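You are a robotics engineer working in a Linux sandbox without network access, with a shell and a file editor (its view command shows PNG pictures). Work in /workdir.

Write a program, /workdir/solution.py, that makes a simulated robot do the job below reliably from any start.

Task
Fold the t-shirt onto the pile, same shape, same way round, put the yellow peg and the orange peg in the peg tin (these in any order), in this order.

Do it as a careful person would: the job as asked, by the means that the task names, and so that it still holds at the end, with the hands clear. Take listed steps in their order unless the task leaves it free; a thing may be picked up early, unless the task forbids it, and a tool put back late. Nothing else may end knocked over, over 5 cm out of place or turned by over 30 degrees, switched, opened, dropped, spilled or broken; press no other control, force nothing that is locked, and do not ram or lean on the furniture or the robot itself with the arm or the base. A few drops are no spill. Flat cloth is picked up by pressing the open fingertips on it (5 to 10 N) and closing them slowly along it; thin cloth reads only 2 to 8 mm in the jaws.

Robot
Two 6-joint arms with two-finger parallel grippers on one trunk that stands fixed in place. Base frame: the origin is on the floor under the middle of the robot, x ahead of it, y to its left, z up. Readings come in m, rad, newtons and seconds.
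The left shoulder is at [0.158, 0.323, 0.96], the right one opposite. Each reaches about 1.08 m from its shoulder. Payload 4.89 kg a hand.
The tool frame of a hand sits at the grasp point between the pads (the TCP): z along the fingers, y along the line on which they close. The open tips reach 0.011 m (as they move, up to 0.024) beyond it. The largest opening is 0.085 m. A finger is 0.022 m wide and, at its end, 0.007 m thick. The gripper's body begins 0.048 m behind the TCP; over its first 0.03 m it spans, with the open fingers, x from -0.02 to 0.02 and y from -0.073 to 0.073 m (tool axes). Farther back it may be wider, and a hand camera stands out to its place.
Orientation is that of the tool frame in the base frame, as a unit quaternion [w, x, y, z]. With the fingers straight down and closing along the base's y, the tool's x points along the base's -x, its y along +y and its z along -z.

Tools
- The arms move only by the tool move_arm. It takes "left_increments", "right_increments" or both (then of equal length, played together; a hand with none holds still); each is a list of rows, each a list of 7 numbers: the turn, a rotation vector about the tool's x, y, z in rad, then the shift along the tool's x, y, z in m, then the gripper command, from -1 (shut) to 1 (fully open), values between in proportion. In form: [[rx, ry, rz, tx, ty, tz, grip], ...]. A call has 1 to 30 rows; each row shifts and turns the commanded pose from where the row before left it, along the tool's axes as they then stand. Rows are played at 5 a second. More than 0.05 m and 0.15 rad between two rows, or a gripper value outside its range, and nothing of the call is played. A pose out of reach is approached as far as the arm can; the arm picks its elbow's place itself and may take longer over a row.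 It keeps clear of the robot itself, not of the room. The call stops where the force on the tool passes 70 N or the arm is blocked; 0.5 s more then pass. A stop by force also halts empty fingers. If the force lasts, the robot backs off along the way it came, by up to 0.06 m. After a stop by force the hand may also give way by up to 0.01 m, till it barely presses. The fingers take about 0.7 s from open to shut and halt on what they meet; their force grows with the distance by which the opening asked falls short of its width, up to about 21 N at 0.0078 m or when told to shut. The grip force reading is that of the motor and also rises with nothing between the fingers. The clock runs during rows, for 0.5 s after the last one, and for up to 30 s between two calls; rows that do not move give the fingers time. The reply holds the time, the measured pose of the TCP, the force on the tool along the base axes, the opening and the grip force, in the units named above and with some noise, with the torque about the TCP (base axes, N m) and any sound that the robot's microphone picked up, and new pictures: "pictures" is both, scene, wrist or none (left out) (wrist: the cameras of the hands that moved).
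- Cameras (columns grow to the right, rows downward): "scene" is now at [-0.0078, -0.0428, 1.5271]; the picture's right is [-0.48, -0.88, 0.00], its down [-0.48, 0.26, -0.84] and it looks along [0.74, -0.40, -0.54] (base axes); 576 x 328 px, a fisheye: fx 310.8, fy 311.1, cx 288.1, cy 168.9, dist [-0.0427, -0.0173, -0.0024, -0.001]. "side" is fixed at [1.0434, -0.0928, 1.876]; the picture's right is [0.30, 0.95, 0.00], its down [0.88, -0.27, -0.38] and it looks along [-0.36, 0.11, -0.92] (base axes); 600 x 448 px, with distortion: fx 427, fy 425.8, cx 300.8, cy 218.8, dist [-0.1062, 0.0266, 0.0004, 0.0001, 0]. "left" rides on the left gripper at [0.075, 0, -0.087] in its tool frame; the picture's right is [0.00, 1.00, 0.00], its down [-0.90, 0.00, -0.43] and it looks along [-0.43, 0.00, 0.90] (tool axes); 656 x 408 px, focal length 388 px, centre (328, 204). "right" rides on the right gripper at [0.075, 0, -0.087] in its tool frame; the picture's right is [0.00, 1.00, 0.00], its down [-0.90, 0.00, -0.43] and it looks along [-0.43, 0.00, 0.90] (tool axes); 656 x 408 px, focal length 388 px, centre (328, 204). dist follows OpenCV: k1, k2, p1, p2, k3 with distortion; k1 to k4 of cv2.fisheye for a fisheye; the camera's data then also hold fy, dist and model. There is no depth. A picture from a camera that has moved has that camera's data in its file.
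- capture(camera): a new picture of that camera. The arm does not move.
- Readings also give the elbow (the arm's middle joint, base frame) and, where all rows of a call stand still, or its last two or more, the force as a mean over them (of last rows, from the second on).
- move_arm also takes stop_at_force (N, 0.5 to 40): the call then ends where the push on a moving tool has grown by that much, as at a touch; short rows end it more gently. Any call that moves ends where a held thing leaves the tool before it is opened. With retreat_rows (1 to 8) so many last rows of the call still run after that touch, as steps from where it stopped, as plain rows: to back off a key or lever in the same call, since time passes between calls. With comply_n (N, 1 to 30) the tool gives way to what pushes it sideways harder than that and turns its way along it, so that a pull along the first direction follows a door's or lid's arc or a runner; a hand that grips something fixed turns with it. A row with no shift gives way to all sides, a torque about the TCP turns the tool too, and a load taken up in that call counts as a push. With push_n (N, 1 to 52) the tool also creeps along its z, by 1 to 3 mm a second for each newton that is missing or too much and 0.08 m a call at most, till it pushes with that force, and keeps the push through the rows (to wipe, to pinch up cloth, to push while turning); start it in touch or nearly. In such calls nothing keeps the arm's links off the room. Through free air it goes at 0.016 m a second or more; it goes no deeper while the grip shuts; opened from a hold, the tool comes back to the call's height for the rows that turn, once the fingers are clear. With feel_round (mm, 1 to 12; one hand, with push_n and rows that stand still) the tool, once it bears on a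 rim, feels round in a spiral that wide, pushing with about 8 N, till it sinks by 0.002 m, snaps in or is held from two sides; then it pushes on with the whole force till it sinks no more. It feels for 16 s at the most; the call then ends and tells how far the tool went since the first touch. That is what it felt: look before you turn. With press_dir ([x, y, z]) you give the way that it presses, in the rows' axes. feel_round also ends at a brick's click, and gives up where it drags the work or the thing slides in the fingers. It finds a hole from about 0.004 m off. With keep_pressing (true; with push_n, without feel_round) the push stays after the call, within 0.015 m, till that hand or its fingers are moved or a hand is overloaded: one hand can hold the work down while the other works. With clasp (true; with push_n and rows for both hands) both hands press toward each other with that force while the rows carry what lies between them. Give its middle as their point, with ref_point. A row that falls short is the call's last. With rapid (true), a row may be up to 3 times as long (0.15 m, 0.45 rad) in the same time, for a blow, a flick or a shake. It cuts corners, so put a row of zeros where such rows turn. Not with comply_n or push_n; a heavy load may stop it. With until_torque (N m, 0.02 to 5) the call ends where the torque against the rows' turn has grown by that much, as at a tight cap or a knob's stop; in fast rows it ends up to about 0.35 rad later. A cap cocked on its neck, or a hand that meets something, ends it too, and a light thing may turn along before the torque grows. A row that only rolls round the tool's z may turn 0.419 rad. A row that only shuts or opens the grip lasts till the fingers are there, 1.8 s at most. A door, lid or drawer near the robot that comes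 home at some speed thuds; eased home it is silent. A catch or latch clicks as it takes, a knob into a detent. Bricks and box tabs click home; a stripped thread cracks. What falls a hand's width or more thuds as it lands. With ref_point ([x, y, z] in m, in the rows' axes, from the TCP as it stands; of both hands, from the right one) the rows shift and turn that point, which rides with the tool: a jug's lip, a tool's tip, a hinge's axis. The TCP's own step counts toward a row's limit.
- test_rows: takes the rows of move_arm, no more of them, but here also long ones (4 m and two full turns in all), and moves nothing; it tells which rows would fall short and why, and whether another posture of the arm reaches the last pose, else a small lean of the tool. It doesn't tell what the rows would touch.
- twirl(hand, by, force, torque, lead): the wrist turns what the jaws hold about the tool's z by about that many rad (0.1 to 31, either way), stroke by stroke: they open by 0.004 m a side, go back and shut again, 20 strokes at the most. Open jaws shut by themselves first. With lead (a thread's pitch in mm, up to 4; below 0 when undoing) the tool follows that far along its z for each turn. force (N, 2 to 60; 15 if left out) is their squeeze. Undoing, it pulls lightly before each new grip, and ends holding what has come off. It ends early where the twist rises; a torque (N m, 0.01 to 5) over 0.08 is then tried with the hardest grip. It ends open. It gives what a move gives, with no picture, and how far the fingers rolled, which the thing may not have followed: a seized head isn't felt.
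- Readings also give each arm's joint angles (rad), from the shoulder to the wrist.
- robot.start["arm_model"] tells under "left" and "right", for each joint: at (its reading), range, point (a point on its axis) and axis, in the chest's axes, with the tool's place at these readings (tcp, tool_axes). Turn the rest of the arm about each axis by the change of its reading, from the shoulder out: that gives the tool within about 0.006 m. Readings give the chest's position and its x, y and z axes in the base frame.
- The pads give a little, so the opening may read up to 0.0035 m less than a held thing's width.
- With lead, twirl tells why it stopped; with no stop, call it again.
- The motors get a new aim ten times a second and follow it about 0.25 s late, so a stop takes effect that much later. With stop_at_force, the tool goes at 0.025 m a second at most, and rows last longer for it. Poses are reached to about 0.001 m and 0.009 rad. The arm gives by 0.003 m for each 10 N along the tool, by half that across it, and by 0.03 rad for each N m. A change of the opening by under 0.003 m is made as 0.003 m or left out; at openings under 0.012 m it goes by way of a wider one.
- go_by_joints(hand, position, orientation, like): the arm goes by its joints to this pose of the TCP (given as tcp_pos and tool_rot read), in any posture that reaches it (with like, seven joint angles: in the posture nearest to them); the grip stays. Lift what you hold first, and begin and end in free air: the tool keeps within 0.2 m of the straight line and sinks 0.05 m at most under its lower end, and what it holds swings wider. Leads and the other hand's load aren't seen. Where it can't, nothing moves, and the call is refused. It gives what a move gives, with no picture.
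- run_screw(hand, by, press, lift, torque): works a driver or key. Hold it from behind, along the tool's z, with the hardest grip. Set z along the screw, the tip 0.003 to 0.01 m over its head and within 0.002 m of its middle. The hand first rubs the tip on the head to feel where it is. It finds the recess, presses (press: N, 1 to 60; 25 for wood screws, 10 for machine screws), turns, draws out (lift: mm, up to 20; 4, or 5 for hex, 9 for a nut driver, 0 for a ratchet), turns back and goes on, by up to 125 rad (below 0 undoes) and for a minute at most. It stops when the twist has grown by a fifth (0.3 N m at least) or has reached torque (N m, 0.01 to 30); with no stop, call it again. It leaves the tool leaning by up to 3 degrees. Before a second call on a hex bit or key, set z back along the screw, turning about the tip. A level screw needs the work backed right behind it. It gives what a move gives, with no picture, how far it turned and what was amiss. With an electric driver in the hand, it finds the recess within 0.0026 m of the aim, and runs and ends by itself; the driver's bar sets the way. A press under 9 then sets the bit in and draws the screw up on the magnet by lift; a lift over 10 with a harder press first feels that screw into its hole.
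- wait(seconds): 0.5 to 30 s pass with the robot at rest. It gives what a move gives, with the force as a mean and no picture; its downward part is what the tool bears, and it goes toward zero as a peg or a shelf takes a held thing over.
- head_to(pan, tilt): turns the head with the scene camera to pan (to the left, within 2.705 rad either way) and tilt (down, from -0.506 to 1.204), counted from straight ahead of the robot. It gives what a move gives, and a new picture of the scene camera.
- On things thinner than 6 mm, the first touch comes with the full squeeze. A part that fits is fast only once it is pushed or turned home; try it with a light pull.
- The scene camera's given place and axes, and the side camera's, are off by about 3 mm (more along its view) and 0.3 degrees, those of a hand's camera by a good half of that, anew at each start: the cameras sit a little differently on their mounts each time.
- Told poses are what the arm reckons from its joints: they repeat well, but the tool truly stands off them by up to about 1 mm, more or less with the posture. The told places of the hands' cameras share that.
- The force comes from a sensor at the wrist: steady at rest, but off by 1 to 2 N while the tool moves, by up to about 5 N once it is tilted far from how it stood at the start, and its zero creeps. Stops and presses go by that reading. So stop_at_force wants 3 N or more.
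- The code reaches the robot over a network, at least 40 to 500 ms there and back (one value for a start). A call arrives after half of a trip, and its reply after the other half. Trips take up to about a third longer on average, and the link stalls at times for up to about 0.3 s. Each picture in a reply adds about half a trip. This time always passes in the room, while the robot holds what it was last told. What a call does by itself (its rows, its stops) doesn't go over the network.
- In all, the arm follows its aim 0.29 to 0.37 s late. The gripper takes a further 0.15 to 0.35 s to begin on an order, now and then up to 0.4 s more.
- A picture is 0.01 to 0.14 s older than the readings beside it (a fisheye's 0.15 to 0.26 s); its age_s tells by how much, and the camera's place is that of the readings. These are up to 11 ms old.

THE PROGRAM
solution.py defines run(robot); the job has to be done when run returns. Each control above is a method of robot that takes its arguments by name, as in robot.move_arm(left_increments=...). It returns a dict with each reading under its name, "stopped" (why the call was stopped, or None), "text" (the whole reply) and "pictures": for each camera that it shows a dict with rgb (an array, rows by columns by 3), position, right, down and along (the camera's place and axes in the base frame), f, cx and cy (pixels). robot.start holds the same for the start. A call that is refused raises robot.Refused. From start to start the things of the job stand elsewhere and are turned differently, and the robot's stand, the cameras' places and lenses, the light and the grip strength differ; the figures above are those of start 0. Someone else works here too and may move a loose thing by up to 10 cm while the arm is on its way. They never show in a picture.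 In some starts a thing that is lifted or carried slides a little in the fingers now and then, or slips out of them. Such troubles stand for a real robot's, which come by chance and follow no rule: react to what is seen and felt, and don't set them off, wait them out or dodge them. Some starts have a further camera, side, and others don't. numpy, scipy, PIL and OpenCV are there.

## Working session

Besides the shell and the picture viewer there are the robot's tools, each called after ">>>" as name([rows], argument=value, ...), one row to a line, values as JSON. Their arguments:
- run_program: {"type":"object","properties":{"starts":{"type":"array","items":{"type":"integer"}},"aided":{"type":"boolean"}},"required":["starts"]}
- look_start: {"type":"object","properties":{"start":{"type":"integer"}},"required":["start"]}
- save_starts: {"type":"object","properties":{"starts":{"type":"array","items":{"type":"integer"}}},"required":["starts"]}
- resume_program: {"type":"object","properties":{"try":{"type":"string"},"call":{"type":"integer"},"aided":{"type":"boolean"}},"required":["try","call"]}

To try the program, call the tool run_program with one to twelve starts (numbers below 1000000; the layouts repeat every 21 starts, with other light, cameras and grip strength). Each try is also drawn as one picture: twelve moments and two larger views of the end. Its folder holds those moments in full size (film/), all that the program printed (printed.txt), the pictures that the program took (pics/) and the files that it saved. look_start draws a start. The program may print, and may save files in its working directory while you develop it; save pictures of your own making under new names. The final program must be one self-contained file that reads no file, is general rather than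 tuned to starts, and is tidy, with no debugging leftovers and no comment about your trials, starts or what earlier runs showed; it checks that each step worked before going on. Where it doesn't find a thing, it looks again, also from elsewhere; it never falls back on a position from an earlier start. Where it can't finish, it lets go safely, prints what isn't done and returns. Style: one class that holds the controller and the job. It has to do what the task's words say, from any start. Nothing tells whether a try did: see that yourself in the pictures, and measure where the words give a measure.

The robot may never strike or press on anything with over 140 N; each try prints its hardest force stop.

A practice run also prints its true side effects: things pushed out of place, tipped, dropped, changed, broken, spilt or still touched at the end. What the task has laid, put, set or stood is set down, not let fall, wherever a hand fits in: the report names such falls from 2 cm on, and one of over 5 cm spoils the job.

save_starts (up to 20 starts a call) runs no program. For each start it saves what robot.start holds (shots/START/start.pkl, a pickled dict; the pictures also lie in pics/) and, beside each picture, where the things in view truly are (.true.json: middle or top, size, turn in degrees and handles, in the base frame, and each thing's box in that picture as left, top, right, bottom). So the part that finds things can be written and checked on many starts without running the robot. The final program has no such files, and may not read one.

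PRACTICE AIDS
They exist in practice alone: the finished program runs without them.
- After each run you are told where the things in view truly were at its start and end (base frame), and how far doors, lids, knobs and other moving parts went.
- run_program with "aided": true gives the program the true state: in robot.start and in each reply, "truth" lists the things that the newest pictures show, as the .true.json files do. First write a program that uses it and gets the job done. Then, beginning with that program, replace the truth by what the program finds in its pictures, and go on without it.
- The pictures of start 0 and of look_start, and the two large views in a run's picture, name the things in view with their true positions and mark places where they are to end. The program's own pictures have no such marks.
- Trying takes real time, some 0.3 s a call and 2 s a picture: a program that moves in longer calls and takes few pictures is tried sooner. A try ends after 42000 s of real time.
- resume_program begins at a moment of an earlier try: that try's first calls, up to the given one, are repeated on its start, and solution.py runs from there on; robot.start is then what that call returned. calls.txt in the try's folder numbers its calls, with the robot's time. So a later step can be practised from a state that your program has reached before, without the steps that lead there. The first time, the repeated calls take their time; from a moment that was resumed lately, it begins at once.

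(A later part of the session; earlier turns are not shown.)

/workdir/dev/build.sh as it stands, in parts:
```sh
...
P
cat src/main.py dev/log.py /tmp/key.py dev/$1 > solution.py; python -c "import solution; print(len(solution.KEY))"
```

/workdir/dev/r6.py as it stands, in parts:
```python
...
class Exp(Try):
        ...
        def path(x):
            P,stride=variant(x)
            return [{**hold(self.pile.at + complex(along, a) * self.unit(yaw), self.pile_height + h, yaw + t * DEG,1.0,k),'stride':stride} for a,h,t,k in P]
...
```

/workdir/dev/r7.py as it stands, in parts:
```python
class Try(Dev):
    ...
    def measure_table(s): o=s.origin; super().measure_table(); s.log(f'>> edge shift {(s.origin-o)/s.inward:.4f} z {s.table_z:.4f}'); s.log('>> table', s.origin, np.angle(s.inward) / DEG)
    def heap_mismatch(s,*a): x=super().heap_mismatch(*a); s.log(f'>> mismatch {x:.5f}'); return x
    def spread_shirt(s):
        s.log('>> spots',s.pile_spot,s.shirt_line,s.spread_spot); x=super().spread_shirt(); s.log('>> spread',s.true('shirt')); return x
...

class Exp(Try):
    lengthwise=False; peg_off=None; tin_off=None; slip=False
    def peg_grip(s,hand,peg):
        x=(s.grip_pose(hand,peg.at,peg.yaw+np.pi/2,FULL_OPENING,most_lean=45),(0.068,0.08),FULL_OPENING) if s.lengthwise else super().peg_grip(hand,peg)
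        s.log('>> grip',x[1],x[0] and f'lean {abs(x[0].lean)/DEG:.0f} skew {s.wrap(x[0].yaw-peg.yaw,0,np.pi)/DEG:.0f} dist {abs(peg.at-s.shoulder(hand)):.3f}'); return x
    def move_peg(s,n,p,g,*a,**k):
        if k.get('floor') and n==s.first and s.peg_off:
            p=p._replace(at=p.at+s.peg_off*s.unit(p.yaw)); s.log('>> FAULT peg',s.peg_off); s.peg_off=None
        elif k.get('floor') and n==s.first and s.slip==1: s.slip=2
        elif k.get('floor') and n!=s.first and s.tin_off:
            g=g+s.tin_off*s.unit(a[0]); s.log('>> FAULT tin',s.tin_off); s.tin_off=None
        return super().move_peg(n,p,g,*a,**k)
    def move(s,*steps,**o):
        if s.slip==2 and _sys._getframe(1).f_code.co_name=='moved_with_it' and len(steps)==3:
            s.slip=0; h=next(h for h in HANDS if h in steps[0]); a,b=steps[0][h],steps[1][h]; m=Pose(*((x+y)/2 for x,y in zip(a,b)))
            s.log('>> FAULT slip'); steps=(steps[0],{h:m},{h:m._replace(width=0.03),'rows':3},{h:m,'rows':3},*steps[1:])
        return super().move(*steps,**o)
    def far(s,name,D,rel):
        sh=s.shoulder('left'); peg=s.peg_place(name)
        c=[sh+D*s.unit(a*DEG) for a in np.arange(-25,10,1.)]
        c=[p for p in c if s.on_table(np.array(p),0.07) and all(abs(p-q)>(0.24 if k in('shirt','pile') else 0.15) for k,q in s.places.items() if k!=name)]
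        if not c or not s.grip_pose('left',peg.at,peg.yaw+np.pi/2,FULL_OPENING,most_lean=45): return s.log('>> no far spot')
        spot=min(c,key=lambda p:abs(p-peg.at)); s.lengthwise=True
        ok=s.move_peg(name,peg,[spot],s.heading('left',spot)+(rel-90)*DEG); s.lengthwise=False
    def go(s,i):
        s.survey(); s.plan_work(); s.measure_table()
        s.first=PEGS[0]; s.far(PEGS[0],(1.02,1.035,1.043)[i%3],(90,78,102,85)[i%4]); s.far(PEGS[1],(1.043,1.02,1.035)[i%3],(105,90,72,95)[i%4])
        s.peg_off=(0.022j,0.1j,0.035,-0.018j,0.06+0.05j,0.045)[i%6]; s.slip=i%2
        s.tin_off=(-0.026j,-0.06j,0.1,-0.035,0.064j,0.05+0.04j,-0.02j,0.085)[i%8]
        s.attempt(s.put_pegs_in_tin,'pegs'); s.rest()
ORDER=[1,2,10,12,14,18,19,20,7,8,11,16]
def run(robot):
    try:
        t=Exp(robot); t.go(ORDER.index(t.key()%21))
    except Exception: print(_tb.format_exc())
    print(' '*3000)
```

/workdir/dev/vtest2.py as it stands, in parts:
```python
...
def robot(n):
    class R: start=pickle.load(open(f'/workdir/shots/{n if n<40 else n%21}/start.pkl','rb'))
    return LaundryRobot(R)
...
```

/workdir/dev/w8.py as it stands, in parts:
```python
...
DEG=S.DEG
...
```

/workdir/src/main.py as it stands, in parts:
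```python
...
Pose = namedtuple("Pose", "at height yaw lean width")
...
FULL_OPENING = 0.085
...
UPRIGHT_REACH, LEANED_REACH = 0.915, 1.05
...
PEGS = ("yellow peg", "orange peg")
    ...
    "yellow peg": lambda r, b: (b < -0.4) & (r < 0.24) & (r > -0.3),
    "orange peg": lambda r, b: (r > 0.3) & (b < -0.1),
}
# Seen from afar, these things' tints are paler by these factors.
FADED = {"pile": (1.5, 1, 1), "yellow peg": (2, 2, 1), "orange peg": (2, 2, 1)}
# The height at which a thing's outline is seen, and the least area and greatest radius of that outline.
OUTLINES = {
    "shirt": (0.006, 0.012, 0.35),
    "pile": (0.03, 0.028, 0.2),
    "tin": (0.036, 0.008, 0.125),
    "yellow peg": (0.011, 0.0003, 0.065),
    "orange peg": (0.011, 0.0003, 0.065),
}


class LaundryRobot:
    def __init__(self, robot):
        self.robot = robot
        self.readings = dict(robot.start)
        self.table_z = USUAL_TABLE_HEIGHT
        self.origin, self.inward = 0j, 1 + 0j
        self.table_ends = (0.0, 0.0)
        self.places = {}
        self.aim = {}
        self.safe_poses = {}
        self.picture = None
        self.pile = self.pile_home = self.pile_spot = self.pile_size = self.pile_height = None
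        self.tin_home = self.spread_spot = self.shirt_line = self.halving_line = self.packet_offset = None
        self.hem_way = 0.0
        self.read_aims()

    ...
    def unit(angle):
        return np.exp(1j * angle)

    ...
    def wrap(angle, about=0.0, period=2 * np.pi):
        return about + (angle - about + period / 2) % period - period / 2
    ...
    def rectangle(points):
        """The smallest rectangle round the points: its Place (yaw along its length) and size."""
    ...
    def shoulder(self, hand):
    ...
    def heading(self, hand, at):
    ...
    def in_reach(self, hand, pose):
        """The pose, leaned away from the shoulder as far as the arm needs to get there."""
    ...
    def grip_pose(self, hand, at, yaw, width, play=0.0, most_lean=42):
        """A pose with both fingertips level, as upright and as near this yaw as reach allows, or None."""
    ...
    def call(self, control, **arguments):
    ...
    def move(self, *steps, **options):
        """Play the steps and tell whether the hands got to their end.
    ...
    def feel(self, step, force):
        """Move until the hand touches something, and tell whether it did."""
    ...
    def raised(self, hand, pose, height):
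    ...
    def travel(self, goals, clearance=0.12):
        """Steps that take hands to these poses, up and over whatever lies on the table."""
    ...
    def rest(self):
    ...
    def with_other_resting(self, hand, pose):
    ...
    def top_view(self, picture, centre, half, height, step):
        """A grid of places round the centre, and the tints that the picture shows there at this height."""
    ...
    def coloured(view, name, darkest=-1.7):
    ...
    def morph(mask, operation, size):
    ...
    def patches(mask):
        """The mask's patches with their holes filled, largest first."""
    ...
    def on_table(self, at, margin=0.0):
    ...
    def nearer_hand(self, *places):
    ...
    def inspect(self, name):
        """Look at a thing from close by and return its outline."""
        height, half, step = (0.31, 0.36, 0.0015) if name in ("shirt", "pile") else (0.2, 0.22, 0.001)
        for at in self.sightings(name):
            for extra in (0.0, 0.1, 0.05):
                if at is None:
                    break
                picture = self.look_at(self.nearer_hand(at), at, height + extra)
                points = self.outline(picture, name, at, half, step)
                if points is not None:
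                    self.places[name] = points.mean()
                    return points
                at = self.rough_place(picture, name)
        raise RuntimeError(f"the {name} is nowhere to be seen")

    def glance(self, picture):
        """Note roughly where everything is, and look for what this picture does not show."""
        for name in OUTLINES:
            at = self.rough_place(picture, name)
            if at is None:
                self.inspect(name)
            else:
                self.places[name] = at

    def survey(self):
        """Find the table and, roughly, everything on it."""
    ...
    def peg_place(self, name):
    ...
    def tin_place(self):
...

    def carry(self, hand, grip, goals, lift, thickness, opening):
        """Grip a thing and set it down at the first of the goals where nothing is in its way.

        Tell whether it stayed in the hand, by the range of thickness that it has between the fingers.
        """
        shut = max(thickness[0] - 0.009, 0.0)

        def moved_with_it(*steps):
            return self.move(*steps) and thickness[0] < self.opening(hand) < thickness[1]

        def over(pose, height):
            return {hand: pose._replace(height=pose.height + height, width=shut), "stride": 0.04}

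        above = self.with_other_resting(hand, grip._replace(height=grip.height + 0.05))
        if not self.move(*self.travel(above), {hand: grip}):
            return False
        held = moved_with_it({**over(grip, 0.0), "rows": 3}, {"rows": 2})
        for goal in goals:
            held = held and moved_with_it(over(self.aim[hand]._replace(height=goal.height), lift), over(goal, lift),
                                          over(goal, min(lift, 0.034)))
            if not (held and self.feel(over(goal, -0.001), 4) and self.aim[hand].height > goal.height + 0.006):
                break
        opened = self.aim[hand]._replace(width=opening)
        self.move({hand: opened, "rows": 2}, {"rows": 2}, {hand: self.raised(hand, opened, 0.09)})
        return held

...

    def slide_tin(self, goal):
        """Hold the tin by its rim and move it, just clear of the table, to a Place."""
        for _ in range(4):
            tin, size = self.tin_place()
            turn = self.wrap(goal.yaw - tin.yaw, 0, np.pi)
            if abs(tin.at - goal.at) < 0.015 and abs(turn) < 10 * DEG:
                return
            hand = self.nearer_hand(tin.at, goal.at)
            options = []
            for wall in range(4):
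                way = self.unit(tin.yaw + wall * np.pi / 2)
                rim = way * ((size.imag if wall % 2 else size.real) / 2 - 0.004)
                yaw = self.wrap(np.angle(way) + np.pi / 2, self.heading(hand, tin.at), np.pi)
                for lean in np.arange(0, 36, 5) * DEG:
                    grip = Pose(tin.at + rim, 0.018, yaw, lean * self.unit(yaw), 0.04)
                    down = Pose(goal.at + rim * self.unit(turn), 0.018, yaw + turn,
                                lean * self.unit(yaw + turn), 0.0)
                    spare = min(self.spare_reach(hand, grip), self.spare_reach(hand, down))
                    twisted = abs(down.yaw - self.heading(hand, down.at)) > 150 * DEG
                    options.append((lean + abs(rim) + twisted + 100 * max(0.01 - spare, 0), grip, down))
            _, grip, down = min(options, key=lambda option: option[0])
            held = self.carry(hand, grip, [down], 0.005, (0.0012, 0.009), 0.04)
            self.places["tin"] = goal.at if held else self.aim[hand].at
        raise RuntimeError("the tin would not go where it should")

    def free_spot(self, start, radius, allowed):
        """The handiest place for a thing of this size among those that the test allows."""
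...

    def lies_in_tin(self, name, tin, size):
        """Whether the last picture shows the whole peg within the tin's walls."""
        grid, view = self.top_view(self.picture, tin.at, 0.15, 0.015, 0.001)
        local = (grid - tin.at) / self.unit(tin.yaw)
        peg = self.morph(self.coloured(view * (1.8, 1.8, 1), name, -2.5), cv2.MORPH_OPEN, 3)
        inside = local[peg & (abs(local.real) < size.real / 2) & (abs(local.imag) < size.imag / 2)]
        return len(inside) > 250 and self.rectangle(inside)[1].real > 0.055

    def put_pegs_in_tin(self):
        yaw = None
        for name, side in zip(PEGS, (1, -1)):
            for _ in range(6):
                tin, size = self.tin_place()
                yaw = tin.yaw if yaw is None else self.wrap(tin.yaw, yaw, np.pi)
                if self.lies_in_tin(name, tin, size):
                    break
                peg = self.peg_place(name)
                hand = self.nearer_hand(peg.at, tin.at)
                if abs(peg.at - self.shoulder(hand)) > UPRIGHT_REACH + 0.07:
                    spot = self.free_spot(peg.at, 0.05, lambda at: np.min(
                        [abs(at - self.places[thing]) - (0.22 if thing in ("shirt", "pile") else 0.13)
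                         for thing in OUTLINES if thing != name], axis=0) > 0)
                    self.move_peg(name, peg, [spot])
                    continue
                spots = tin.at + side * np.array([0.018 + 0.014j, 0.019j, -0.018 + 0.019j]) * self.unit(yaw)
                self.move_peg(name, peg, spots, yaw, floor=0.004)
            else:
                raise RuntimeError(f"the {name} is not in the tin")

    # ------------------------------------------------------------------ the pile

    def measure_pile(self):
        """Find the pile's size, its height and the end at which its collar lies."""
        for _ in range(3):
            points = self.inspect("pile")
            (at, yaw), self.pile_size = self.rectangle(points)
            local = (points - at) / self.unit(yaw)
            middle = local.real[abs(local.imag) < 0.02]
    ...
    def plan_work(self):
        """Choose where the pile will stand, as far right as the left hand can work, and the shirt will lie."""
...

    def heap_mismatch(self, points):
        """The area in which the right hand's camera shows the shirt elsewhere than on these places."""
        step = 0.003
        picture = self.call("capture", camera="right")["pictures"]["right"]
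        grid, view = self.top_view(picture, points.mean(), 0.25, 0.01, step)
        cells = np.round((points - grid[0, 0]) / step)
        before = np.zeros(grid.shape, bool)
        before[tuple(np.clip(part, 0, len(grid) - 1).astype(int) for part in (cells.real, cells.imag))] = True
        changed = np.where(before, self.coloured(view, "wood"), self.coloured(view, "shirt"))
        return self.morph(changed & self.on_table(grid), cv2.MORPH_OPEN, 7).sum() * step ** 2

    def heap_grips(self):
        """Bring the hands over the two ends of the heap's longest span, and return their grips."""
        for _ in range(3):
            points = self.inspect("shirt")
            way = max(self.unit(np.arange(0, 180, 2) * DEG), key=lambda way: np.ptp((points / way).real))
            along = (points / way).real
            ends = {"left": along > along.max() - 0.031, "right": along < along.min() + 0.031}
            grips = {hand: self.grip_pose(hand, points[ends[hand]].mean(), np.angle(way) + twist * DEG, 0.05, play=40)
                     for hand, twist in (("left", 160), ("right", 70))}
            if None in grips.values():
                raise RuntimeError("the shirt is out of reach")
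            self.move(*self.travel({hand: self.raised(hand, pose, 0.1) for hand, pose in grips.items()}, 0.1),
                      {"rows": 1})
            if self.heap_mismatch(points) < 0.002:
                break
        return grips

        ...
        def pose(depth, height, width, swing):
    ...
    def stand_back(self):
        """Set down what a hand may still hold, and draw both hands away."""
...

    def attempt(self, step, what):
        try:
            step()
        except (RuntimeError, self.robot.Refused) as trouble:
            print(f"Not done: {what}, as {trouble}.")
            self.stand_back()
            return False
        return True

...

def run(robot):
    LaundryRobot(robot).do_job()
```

```bash
cd /workdir; cp src/main.py src/main_020.py; python - <<'E'
import re
p='src/main.py'; s=open(p).read()
def sub(a,b):
    global s
    assert s.count(a)==1,(s.count(a),a); s=s.replace(a,b)

sub('''    "orange peg": lambda r, b: (r > 0.3) & (b < -0.1),
}''','''    "orange peg": lambda r, b: (r > 0.3) & (b < -0.1),
    "yellow peg in the tin": lambda r, b: (r > -0.17) & (r < 0.13) & (b < 0.05),
    "orange peg in the tin": lambda r, b: (r > 0.18) & (b < 0.05),
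}''')
sub('''    "orange peg": (0.011, 0.0003, 0.065),
}
''','''    "orange peg": (0.011, 0.0003, 0.065),
}
# How far a thing may have shifted since it was inspected.
LEEWAY = {"shirt": 0.021, "tin": 0.014, "yellow peg": 0.007, "orange peg": 0.007}
''')
sub('''        self.places = {}
        self.aim = {}
''','''        self.places, self.outlines, self.doubted = {}, {}, {}
        self.aim = {}
''')
sub("        self.hem_way = 0.0\n","        self.hem_way = self.tin_way = 0.0\n")
sub("                    self.places[name] = points.mean()\n                    return points\n",
    "                    self.places[name], self.outlines[name] = points.mean(), points\n                    return points\n")
a=s.index("    def heap_mismatch(self, points):"); b=s.index("    def heap_grips(self):"); s=s[:a]+s[b:]
sub('''            if self.heap_mismatch(points) < 0.002:''','''            if not self.has_moved("right", "shirt"):''')
sub('''    def glance(self, picture):''','''    def has_moved(self, hand, name):
        """Whether this hand's camera shows a thing elsewhere than where it was inspected.

        Once a second inspection has borne out the first, that place holds.
        """
        points, step = self.outlines[name], LEEWAY[name] / 7
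        if abs(points.mean() - self.doubted.get(name, np.inf)) < 0.005:
            return False
        picture = self.call("capture", camera=hand)["pictures"][hand]
        grid, view = self.top_view(picture, points.mean(), 84 * step, OUTLINES[name][0], step)
        cells = np.round((points - grid[0, 0]) / step)
        before = np.zeros(grid.shape, bool)
        before[tuple(np.clip(part, 0, len(grid) - 1).astype(int) for part in (cells.real, cells.imag))] = True
        changed = np.where(before, self.coloured(view, "wood"), self.coloured(view, name))
        if self.morph(changed & self.on_table(grid), cv2.MORPH_OPEN, 7).sum() < 220:
            return False
        self.doubted[name] = points.mean()
        return True

    def glance(self, picture):''')

a=s.index("    def carry(self, hand, grip"); b=s.index("    def slide_tin(self, goal):")
s=s[:a]+'''    def carry(self, hand, name, grip, goals, lift, thickness, opening, into=None):
        """Grip a thing and set it down at the first of the goals where nothing is in its way. Put it back if
        there is none, or if the thing that it goes into has moved.

        Tell whether it stayed in the hand, by the range of thickness that it has between the fingers.
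        """
        shut = max(thickness[0] - 0.009, 0.0)

        def moved_with_it(*steps):
            return self.move(*steps) and thickness[0] < self.opening(hand) < thickness[1]

        def over(pose, height):
            return {hand: pose._replace(height=pose.height + height, width=shut), "stride": 0.04}

        above = self.with_other_resting(hand, grip._replace(height=grip.height + 0.05))
        if not self.move(*self.travel(above), {"rows": 1}) or self.has_moved(hand, name) or self.feel({hand: grip}, 8):
            return False
        held = moved_with_it({**over(grip, 0.0), "rows": 3}, {"rows": 2})
        goals = [*goals, grip]
        while held and goals:
            goal = goals.pop(0)
            held = moved_with_it(over(self.aim[hand]._replace(height=goal.height), lift), {"rows": 1},
                                 over(goal, lift), {"rows": 1})
            if held and goals and into and self.has_moved(hand, into):
                goals = [grip]
            elif held:
                self.move(over(goal, min(lift, 0.034)))
                if not self.feel(over(goal, -0.001), 4) or self.aim[hand].height < goal.height + 0.006:
                    break
        opened = self.aim[hand]._replace(width=opening)
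        self.move({hand: opened, "rows": 2}, {"rows": 2}, {hand: self.raised(hand, opened, 0.09)}, {"rows": 1})
        return held

    def side_of_tin(self, peg):
        """The side of a peg on which the tin leaves no room for a finger: 1, -1, or 0 for none."""
        tin = (self.outlines["tin"] - peg.at) / self.unit(peg.yaw)
        return np.sign(tin.imag[(abs(tin.real) < 0.015) & (abs(tin.imag) < 0.032)].sum())

    def peg_grip(self, hand, peg):
        """A grip across the peg or, where that is out of reach or the tin is in the way, on its two ends;
        with the peg's thickness in that grip and the opening that frees it."""
        grip, side = self.grip_pose(hand, peg.at, peg.yaw, 0.045, play=35), self.side_of_tin(peg)
        if grip is None or side:
            at = peg.at - 0.006j * side * self.unit(peg.yaw)
            grip = self.grip_pose(hand, at, peg.yaw + np.pi / 2, FULL_OPENING, play=5, most_lean=45)
            return grip, (0.068, 0.08), FULL_OPENING
        skew = abs(self.wrap(grip.yaw - peg.yaw, 0, np.pi))
        return grip._replace(width=0.042 + 0.04 * skew), (0.009, 0.026), 0.027

    def move_peg(self, name, peg, spots, yaw=None, into=None):
        """Take a peg to the first free one of these spots, turned to this yaw; tell whether it stayed in the hand."""
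        hand = self.nearer_hand(peg.at, spots[0])
        grip, thickness, opening = self.peg_grip(hand, peg)
        if grip is None:
            raise RuntimeError(f"the {name} is out of reach")
        grip = grip._replace(height=0.004 + 0.011 * np.sin(abs(grip.lean)))
        yaw = grip.yaw if yaw is None else self.wrap(yaw, self.heading(hand, spots[0]), np.pi)
        height = grip.height + (0.004 if into else 0.0)
        goals = [self.in_reach(hand, Pose(spot, height, yaw, abs(grip.lean) * self.unit(yaw), 0.0)) for spot in spots]
        held = self.carry(hand, name, grip, goals, 0.07, thickness, opening, into)
        self.places[name] = self.aim[hand].at if held else (peg.at + self.aim[hand].at) / 2
        return held

'''+s[b:]
sub("held = self.carry(hand, grip, [down], 0.005, (0.0012, 0.009), 0.04)","held = self.carry(hand, \"tin\", grip, [down], 0.005, (0.0012, 0.009), 0.04)")

a=s.index("    def lies_in_tin(self"); b=s.index("    # ------------------------------------------------------------------ the pile")
s=s[:a]+'''    def lies_in_tin(self, name, tin, size):
        """Whether the last picture shows the whole peg within the tin's rim."""
        grid, view = self.top_view(self.picture, tin.at, 0.1, OUTLINES["tin"][0], 0.001)
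        local = (grid - tin.at) / self.unit(tin.yaw)
        within = np.minimum(size.real / 2 - abs(local.real), size.imag / 2 - abs(local.imag))
        mask = self.morph(self.coloured(view, f"{name} in the tin", -2.5) & (within > 0), cv2.MORPH_OPEN, 3)
        return any(peg.sum() > 250 and self.rectangle(grid[peg])[1].real > 0.055 and within[peg].min() > 0.001
                   for peg in self.patches(mask))

    def put_in_tin(self, name, side):
        """Lay a peg along this side of the tin. One that is awkward to grip is first moved to a handier place."""
        for tries_left in range(6, -1, -1):
            tin, size = self.tin_place()
            self.tin_way = self.wrap(tin.yaw, self.tin_way, np.pi)
            if self.lies_in_tin(name, tin, size):
                return
            if not tries_left:
                raise RuntimeError(f"the {name} is not in the tin")
            peg = self.peg_place(name)
            hand = self.nearer_hand(peg.at, tin.at)
            if abs(peg.at - self.shoulder(hand)) > UPRIGHT_REACH + 0.07 or self.side_of_tin(peg):
                spot = self.free_spot(peg.at, 0.05, lambda at: np.min(
                    [abs(at - self.places[thing]) - (0.22 if thing in ("shirt", "pile") else 0.13)
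                     for thing in OUTLINES if thing != name], axis=0) > 0)
                self.move_peg(name, peg, [spot])
            else:
                spots = tin.at + side * np.array([0.018 + 0.014j, 0.019j, -0.018 + 0.019j]) * self.unit(self.tin_way)
                self.move_peg(name, peg, spots, self.tin_way, into="tin")

'''+s[b:]

a=s.index("    def attempt(self, step, what):"); b=s.index("def run(robot):")
s=s[:a]+'''    def attempt(self, what, step, *arguments):
        try:
            step(*arguments)
        except (RuntimeError, self.robot.Refused) as trouble:
            print(f"Not done: {what}, as {trouble}.")
            self.stand_back()
            return False
        return True

    def do_job(self):
        folded = self.attempt("folding the t-shirt onto the pile", self.fold_shirt)
        self.attempt("putting the pile back", self.return_pile)
        self.attempt("putting the tin back", self.return_tin)
        for name, side in zip(PEGS, (1, -1)):
            if folded:
                self.attempt(f"putting the {name} in the tin", self.put_in_tin, name, side)
            else:
                print(f"Not done: putting the {name} in the tin, which comes after the folding.")
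        self.rest()


'''+s[b:]
open(p,'w').write(s)
E
awk 'length>120' src/main.py; python -c "import sys; sys.path.insert(0,'src'); import main"; grep -n 'places\["shirt"\]' src/main.py; cat dev/w8.py; cat /tmp/dry7.py; grep -n "mismatch" runs/01[78]_*/printed.txt | awk '{print $NF}' | sort | uniq -c | tail
```

```text
665:            self.places["shirt"] = self.pile.at
881:            self.places["shirt"], self.hem_way = spot.at + 0.15 * out, spot.yaw
885:        at = complex(0.15, self.places["shirt"].imag - 0.02)
943:        self.places["shirt"], self.hem_way = edge + 0.15 * self.unit(turn), turn
1001:        self.places["shirt"] = complex(0.07, line)
1006:        at = self.places["shirt"]
"""w8.py first last: kinematic dry runs of the real program on random layouts"""
import sys,io,contextlib,traceback; sys.path[:0]=['/workdir/dev','/workdir/src']
from world import *; import main as S, arms, copy, collections
DEG=S.DEG
def rel_things():
    out=collections.defaultdict(list)
    for n in EDGE:
        w=World(n)
        for k,(p,a) in w.o.items(): out[k].append(p-complex(w.edge0,w.heap.imag))
        out['heap'].append(w.heap-w.edge0)
    return {k:np.array(v) for k,v in out.items()}
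R=rel_things()
if sys.argv[1]=='show':
    for k,v in R.items(): print(k,v.real.min(),v.real.max(),v.imag.min(),v.imag.max())
    sys.exit()
def make(seed):
    g=np.random.default_rng(seed); r=World(1)
    while True:
        e=r.edge0=r.edge=g.choice([.6,.65,.7,.75,.75]); y=g.uniform(-.36,-.09); r.heap=complex(e+g.uniform(.16,.23),y)
        r.pile[:]=e+g.uniform(.17,.275),y-g.uniform(.23,.35),g.uniform(-30,30)*DEG; r.ends=(y-0.62,y+0.78)
        box=lambda k:complex(e+g.uniform(R[k].real.min(),R[k].real.max()),y+g.uniform(R[k].imag.min(),R[k].imag.max()))
        r.o={k:[box(k),g.uniform(-3,3)] for k in('tin','yellow','orange')}; P=[p for p,a in r.o.values()]
        sh=[0.158+0.42j,0.158-0.42j]
        if min(abs(P[0]-P[1]),abs(P[0]-P[2]),abs(P[1]-P[2])+.03)>.15 and min(abs(p-r.heap) for p in P)>.26 and max(min(abs(p-s) for s in sh) for p in P+[complex(*r.pile[:2]),r.heap])<0.96 and r.pile[1]>-.64: return r
class T(S.LaundryRobot):
    stage='-'
    def move(s,*steps,**o):
        cur=dict(s.aim); name=sys._getframe(1).f_code.co_name+'<'+sys._getframe(2).f_code.co_name
        for st in steps:
            nxt={h:st.get(h,cur[h]) for h in HANDS}
            for t in (0.5,1):
                P={h:S.Pose(*(a+(b-a)*t for a,b in zip(cur[h],nxt[h]))) for h in HANDS}; c=arms.clearance(s,P)
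                if c[0]<0.0: s.notes['clear '+name]=min(s.notes.get('clear '+name,9),round(c[0],3))
                for h,p in P.items():
                    sp=s.spare_reach(h,p)
                    if sp<-0.003: s.notes['reach '+name+h[0]]=min(s.notes.get('reach '+name+h[0],9),round(float(sp),3))
                    if t==1 and h in st and p.height<0.03 and s.stage!='Y' and 'measure_table' not in name and abs(p.lean)>54*DEG: s.notes['lean '+name+h[0]]=round(abs(p.lean)/DEG)
            cur=nxt
        return super().move(*steps,**o)
    def opening(s,h): return 0.005 if s.stage in 'AHMY' else super().opening(h)
    def measure_table(s): s.origin=complex(s.robot.edge0); s.inward=1+0j; s.read_aims()
    def spread_shirt(s): s.stage='A'; S.LaundryRobot.spread_shirt(s); s.robot.heap=None
    def hem_grips(s): s.stage='H'; return {h:s.grip_pose(h,s.spread_spot.at+complex(0.26+0.04*g,0.11*g-0.04)*s.unit(s.hem_way),s.hem_way,S.PINCH_WIDTH,play=45) for h,g in S.SIDE.items()}
    def waist(s): s.stage='M'; return {h:complex(0.08,s.shirt_line+0.122*g) for h,g in S.SIDE.items()}
    def middle_line(s): s.stage='Y'; s.look_at('left',s.places['shirt'],0.33,way=-np.pi/2); return S.Place(complex(0.18,s.halving_line),np.pi)
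    def packet_place(s): s.stage='-'; s.look_at('right',s.pile.at,0.33); return S.Place(complex(*s.robot.pile[:2])-s.origin,s.robot.pile[2])
    def lies_neatly(s): return True
    def push_pile(s,g): s.pushes+=1; super().push_pile(g)
    def feel(s,st,f):
        if s.stage=='Y': s.move(st); return False
        s.move(st,stop_at_force=f); return bool(s.readings['stopped'])
for seed in range(int(sys.argv[1]),int(sys.argv[2])):
    r=make(seed); p0=np.array(r.pile); t0=r.o['tin'][0]; head=f"{seed} edge {r.edge0} heap {r.heap-r.edge0:.2f} pile {p0[0]-r.edge0:.2f} {p0[1]:.2f} {p0[2]/DEG:.0f}"
    t=T(r); t.notes={}; t.pushes=0; o=io.StringIO()
    with contextlib.redirect_stdout(o):
        try: t.do_job()
        except Exception: print(traceback.format_exc()[-400:])
    print(head,f"| pushes {t.pushes} pile off {np.hypot(*(r.pile[:2]-p0[:2]))*1000:.0f} {(r.pile[2]-p0[2])/DEG:.0f} tin {abs(r.o['tin'][0]-t0)*1000:.0f} pegs",*[f"{abs(r.o[k][0]-r.o['tin'][0])*1000:.0f}" for k in('yellow','orange')],f't {r.t:.0f}',t.notes or '',o.getvalue().strip(),flush=True)
import sys; sys.path[:0]=['/workdir/dev','/workdir']
from world import *; import solution as S
for n in (2,7):
    r=World(n,0)
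    class T(S.Exp):
        def true(s,n): return ''
        def key(s): return n
        def measure_table(s): s.origin=complex(r.edge0); s.inward=1+0j; s.read_aims()
        def rep(s): pass
    rep=r.rep
    def rep2():
        x=rep()
        for h in r.held:
            if r.h[h].cw>0.05: x[h+'_opening']=0.073
        return x
    T(r).go(S.ORDER.index(n))
     24 0.00000
     24 right
```

```bash
cd /workdir; python - <<'E'
s=open('dev/r7.py').read()
head=s[:s.index('class Exp(Try)')]
head=head.replace("""    def heap_mismatch(s,*a): x=super().heap_mismatch(*a); s.log(f'>> mismatch {x:.5f}'); return x
""","""    def morph(s,*a): s.lastm=LaundryRobot.morph(*a); return s.lastm
    def has_moved(s,h,n):
        s.lastm=np.zeros(1); x=super().has_moved(h,n); s.log(f'>> has_moved {n} {x} {s.lastm.sum()}'); return x
""")
exp='''class Exp(Try):
    lengthwise=False; slip=0
    def __init__(s,r): s.faults={}; super().__init__(r)
    def inspect(s,name):
        p=super().inspect(name); q=s.faults.get(name)
        if q:
            off=q.pop(0)
            if off:
                yaw=s.rectangle(p)[0].yaw; p=p+off*s.unit(yaw); s.outlines[name]=p; s.places[name]=p.mean(); s.log('>> FAULT',name,off)
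        return p
    def peg_grip(s,hand,peg):
        x=(s.grip_pose(hand,peg.at,peg.yaw+np.pi/2,FULL_OPENING,most_lean=45),(0.068,0.08),FULL_OPENING) if s.lengthwise else super().peg_grip(hand,peg)
        s.log('>> grip',x[1],'side',s.side_of_tin(peg),x[0] and f'lean {abs(x[0].lean)/DEG:.0f} skew {s.wrap(x[0].yaw-peg.yaw,0,np.pi)/DEG:.0f} dist {abs(peg.at-s.shoulder(hand)):.3f}'); return x
    def by_wall(s,name,gap):
        tin,size=s.tin_place(); peg=s.peg_place(name); hand=s.nearer_hand(peg.at,tin.at)
        if not s.grip_pose(hand,peg.at,peg.yaw+np.pi/2,FULL_OPENING,most_lean=45): return s.log('>> no wall test')
        c=[tin.at+g*1j*(size.imag/2+0.009+gap)*s.unit(tin.yaw) for g in (1,-1)]
        c=[p for p in c if s.on_table(np.array(p),0.06) and all(abs(p-q)>(0.2 if k in('shirt','pile') else 0.1) for k,q in s.places.items() if k not in(name,'tin')) and abs(p-s.shoulder(hand))<0.93]
        if not c: return s.log('>> no wall spot')
        s.log('>> FAULT wall',gap); s.lengthwise=True; s.move_peg(name,peg,[c[0]],tin.yaw+np.pi/2); s.lengthwise=False
    def go(s,i):
        s.survey(); s.plan_work(); s.measure_table()
        if i%2: s.faults['tin']=[0,0,(0.03j,0.09,-0.06j)[i%3]]
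        s.attempt('room',s.make_room); s.faults={}; s.attempt('back',s.return_tin)
        if i%3==0: s.by_wall(PEGS[0],(0.004,0.008,0.006,0.015)[i%4])
        s.faults[PEGS[0]]=[(0,0.1j,0.035,0,0.06+0.05j,-0.018j,0,0.012j,0.02,0,-0.07j,0.1)[i]]
        s.attempt('yellow',s.put_in_tin,PEGS[0],1)
        s.faults['tin']=[(-0.026j,-0.06j,0.1,-0.035,0.064j,0.05+0.04j,-0.02j,0.085,0.1j,0.03j,-0.07-0.07j,0.022)[i]]
        s.attempt('orange',s.put_in_tin,PEGS[1],-1); s.rest()
ORDER=[1,2,10,12,14,18,19,20,7,8,11,16]
def run(robot):
    try:
        t=Exp(robot); t.go(ORDER.index(t.key()%21))
    except Exception: print(_tb.format_exc())
    print(' '*3000)
'''
open('dev/r8.py','w').write(head+exp)
r5=open('dev/r5.py').read()
r5=r5.replace("""    def heap_mismatch(s,*a): x=super().heap_mismatch(*a); s.log(f'>> mismatch {x:.5f}'); return x
""","""    def morph(s,*a): s.lastm=LaundryRobot.morph(*a); return s.lastm
    def has_moved(s,h,n):
        s.lastm=np.zeros(1); x=super().has_moved(h,n); s.log(f'>> has_moved {n} {x} {s.lastm.sum()}'); return x
""")
open('dev/r5.py','w').write(r5)
E
tail -12 dev/r5.py; cat dev/world.py | head -90; timeout 500 python dev/w8.py 0 6
```

```text
        x=super().fold_onto_pile(); s.film=False
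        if not x: return x
        s.log(f'>> final pile {s.pile.at:.4f} {s.pile.yaw:.4f} {s.origin:.4f} {s.inward:.4f}')
        return x
    def packet_place(s):
        p=super().packet_place(); s.log(f'>> packet {p.at:.3f} {p.yaw/DEG:.0f}',s.rel(),'| red',s.true('pile'),'white',s.true('white')); return p
VAR={}
def run(robot):
    try:
        t=Try(robot); v=VAR.get(t.key(),{}); globals().update(v); print('>> var',t.key(),v); t.do_job()
    except Exception: print(_tb.format_exc())
    print(' '*3000)
import sys,json,glob,pickle; sys.path[:0]=['/workdir/src','/workdir/dev']
from simrobot import *; from sheet import sheet
import main as M
EDGE={**dict.fromkeys((1,2,10,12,14,18,19,20),.6),**dict.fromkeys((7,8,11,16),.65),**dict.fromkeys((0,3,4,5,6,15,17),.7),13:.75}
PILEY={0:-.62,1:-.56,2:-.59,3:-.43,4:-.47,5:-.48,6:-.55,7:-.55,8:-.56,10:-.46,11:-.48,12:-.46,13:-.48,14:-.42,15:-.58,16:-.6,17:-.4,18:-.5,19:-.6,20:-.61}
u=lambda a:np.exp(1j*a); CO=np.array([1+1j,-1+1j,-1-1j,1-1j]); box=lambda c,a,l,w:c+(CO.real*l+1j*CO.imag*w)/2*u(a)
WOOD=np.array([150,120,80.]); col=lambda a,b,l=0:WOOD*np.exp(np.array([a,0,b])+l)
class World(Sim):
    def __init__(s,n,pa=0,cloth=True,**k):
        s.d=pickle.load(open(f'/workdir/shots/{n}/start.pkl','rb')); e=s.edge0=EDGE[n]; super().__init__(edge=e,pile=(e+0.22,PILEY[n],np.radians(pa)),**k)
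        T={}
        for f in glob.glob(f'/workdir/shots/{n}/pics/*.true.json'):
            for t in json.load(open(f))['things']: T[t['name']]=t
        g=lambda k:[complex(*T[k].get('centre',T[k].get('top'))[:2]),np.radians(T[k].get('yaw',0))]
        s.o={'tin':g('peg tin'),'yellow':g('yellow peg'),'orange':g('orange peg')}; s.heap=g('sky blue t-shirt')[0]; s.ends=(s.heap.imag-0.61,s.heap.imag+0.79); s.held={}; s.cloth=False; s.pan=0; s.pics=[]; s.tc=0; s.c.flat((3,3),0,1)
    @property
    def start(s): return {**s.d,**s.rep()}
    def tick(s):
        if s.cloth:
            near=min(np.linalg.norm(s.c.x[:,:3]-H.p,axis=1).min() for H in s.h.values())<0.07 or np.abs(s.c.v).max()>0.01; s.tc+=0.02*near
            super().tick()
        else:
            s.t+=0.02
            for H in s.h.values(): H.p=H.p+(H.cp-H.p)*0.2; H.p1=H.p.copy(); H.R=H.R1=H.cR; H.w+=np.clip(H.cw-H.w,-.003,.003)
        for h,H in s.h.items():
            R=H.R.as_matrix(); tip=H.p+ext(H.w)*R[:,2]; z=tip[2]-ZT; c=complex(*tip[:2]); y=complex(*R[:2,1]); ya=np.angle(y)
            if h in s.held:
                k,dp,da=s.held[h]; s.o[k]=[c+dp*u(ya),ya+da]
                if H.cw>0.02: del s.held[h]
            elif H.cw<H.w+1e-4 and H.cw<0.016 and H.w<0.02 and z<0.03:
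                for k,(p,a) in s.o.items():
                    l=(c-p)/u(a)
                    if (abs(max(abs(l.real)-.07,abs(l.imag)-.045))<.012) if k=='tin' else abs(l.real)<.03 and abs(l.imag)<.018: s.held[h]=(k,(p-c)/u(ya),a-ya if k=='tin' else np.pi/2)
            if z<0.02 and H.w>0.05:
                for _ in range(30):
                    pc=complex(*s.pile[:2]); moved=0
                    for g in(1,-1):
                        f=c+g*y*(H.w/2+0.0035); l=(f-pc)/u(s.pile[2]); dx,dy=0.1255-abs(l.real),0.1055-abs(l.imag)
                        if min(dx,dy)>1e-4:
                            n=-np.sign(l.real) if dx<dy else -1j*np.sign(l.imag); d=min(dx,dy)*n
                            key=(h,g); an=getattr(s,'an',{}); s.an=an; an.setdefault(key,l); tg=((l-an[key])/n).imag; tg=np.clip(tg,-0.5*abs(d),0.5*abs(d)); d=(d+1j*n*tg)*0.3
                            m=(np.conj(l)*d).imag/0.1**2; q=d*u(s.pile[2]); s.pile[0]+=q.real; s.pile[1]+=q.imag; s.pile[2]+=m; moved=1
                            if s.cloth and s.c.x[:,2].min()>ZT+0.02:
                                x=s.c.x[:,0]+1j*s.c.x[:,1]; x=(x-pc)*u(m)+pc+q; s.c.x[:,0]=x.real; s.c.x[:,1]=x.imag
                            pc=complex(*s.pile[:2])
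                    if not moved: break
                s.an={(h,g):(c+g*y*(H.w/2+0.0035)-pc)/u(s.pile[2]) for g in(1,-1)}
    def rep(s):
        r=super().rep()
        for h in s.held: r[h+'_opening']=0.0029 if s.held[h][0]=='tin' else 0.0156
        return r
    def move_arm(s,**k):
        for h in HANDS:
            for r in k.get(h+'_increments',[]):
                f=3 if k.get('rapid') else 1; assert np.linalg.norm(r[:3])<=0.15*f and np.linalg.norm(r[3:6])<=0.05*f,r
        r=super().move_arm(**k)
        if k.get('stop_at_force'):
            for h in HANDS:
                H=s.h[h]; tip=H.p+ext(H.w)*H.R.as_matrix()[:,2]; d=s.support(tip)-tip[2]
                if h+'_increments' in k and d>0:
                    for p in(H.p,H.p1,H.cp): p[2]+=d
                    r=s.rep(); r['stopped']='force'
        return r
    def head_to(s,pan,tilt): s.pan,s.tilt=pan,tilt; s.t+=1; return s.capture('scene')
    def capture(s,camera):
        if camera=='scene':
            c=dict(s.d['pictures']['scene']); p,t=s.pan,s.tilt; c['along']=np.array([np.cos(p)*np.cos(t),np.sin(p)*np.cos(t),-np.sin(t)]); c['right']=np.array([np.sin(p),-np.cos(p),0]); c['down']=np.cross(c['along'],c['right']); W,Hh=576,328
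        else:
            H=s.h[camera]; R=H.R.as_matrix(); c=dict(position=H.p+R@[0.075,0,-0.087],right=R[:,1],down=R@[-0.903,0,-0.43],along=R@[-0.43,0,0.903],f=388,cx=328,cy=204); W,Hh=656,408
        from cam import ray
        d=ray(c,np.dstack(np.meshgrid(np.arange(W),np.arange(Hh)))).reshape(Hh,W,3); P=c['position']+d*((ZT-c['position'][2])/np.minimum(d[...,2:],-1e-3))
        on=(P[...,0]>s.edge0-(0.016 if camera=='scene' else 0))&(P[...,0]<s.edge0+0.75)&(P[...,1]>s.ends[0])&(P[...,1]<s.ends[1]); im=np.where(on[...,None],WOOD,col(0.3,0.17,-0.8)).astype(np.uint8)
        pj=lambda p:np.stack(M.LaundryRobot.project(c,p),-1)
        def prism(q,z0,z1,cl):
            p=np.array([[v.real,v.imag,ZT+z] for v in q for z in(z0,z1)])
            if ((p-c['position'])@c['along']).min()>0.03: cv2.fillConvexPoly(im,cv2.convexHull((pj(p)*16).astype(np.int32)),cl.tolist(),cv2.LINE_AA,4)
        pc=complex(*s.pile[:2]); prism(box(pc,s.pile[2],.229,.189),0,.021,col(-.22,.38)); prism(box(pc,s.pile[2],.229,.189),.021,.042,col(.45,.28,-.5)); prism(box(pc+.108*u(s.pile[2]),s.pile[2],.015,.08),.042,.042,WOOD)
        prism(box(*s.o['tin'],.14,.09),.02,.04,col(-.62,0,-.2)); prism(box(*s.o['yellow'],.074,.017),0,.016,col(0,-.6)); prism(box(*s.o['orange'],.074,.017),0,.016,col(.35,-.35,-.3))
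        if s.heap is not None: prism(s.heap+np.array([0.14j,-0.09+0.05j,-0.07-0.08j,0.08-0.11j,0.08+0.06j]),0,0.01,col(-.55,.57))
        if s.cloth:
            ci,m,z,ids=s.c.draw(lambda x:np.c_[pj(x),(x-c['position'])@c['along']],W,Hh,c['along']); sh=ci.max(2,keepdims=True)/235.*0.5+0.55
            sun=(ci[...,2]>1.5*ci[...,0].astype(float))&(ci[...,1]>1.5*ci[...,0].astype(float)); im=np.where(m[...,None],np.where(sun[...,None],col(0,-.5),col(-.55,.57))*sh,im).clip(0,255).astype(np.uint8)
        c['rgb']=im; c.pop('tints',None); r=s.rep(); r['pictures']={camera:c}; s.pics.append(im[...,::-1]); return r
0 edge 0.7 heap 0.20-0.20j pile 0.27 -0.44 -0 | pushes 10 pile off 3 1 tin 1 pegs 23 22 t 247  
1 edge 0.7 heap 0.18-0.26j pile 0.24 -0.51 -6 | pushes 7 pile off 9 0 tin 0 pegs 23 22 t 227  
2 edge 0.6 heap 0.18-0.17j pile 0.22 -0.43 -24 | pushes 6 pile off 6 0 tin 0 pegs 23 22 t 161  
3 edge 0.6 heap 0.17-0.31j pile 0.25 -0.63 4 | pushes 6 pile off 7 0 tin 1 pegs 23 22 t 220  
4 edge 0.65 heap 0.17-0.26j pile 0.19 -0.61 23 | pushes 7 pile off 6 0 tin 1 pegs 24 22 t 210  
5 edge 0.6 heap 0.20-0.14j pile 0.22 -0.40 -29 | pushes 5 pile off 7 0 tin 1 pegs 24 21 t 184  
```

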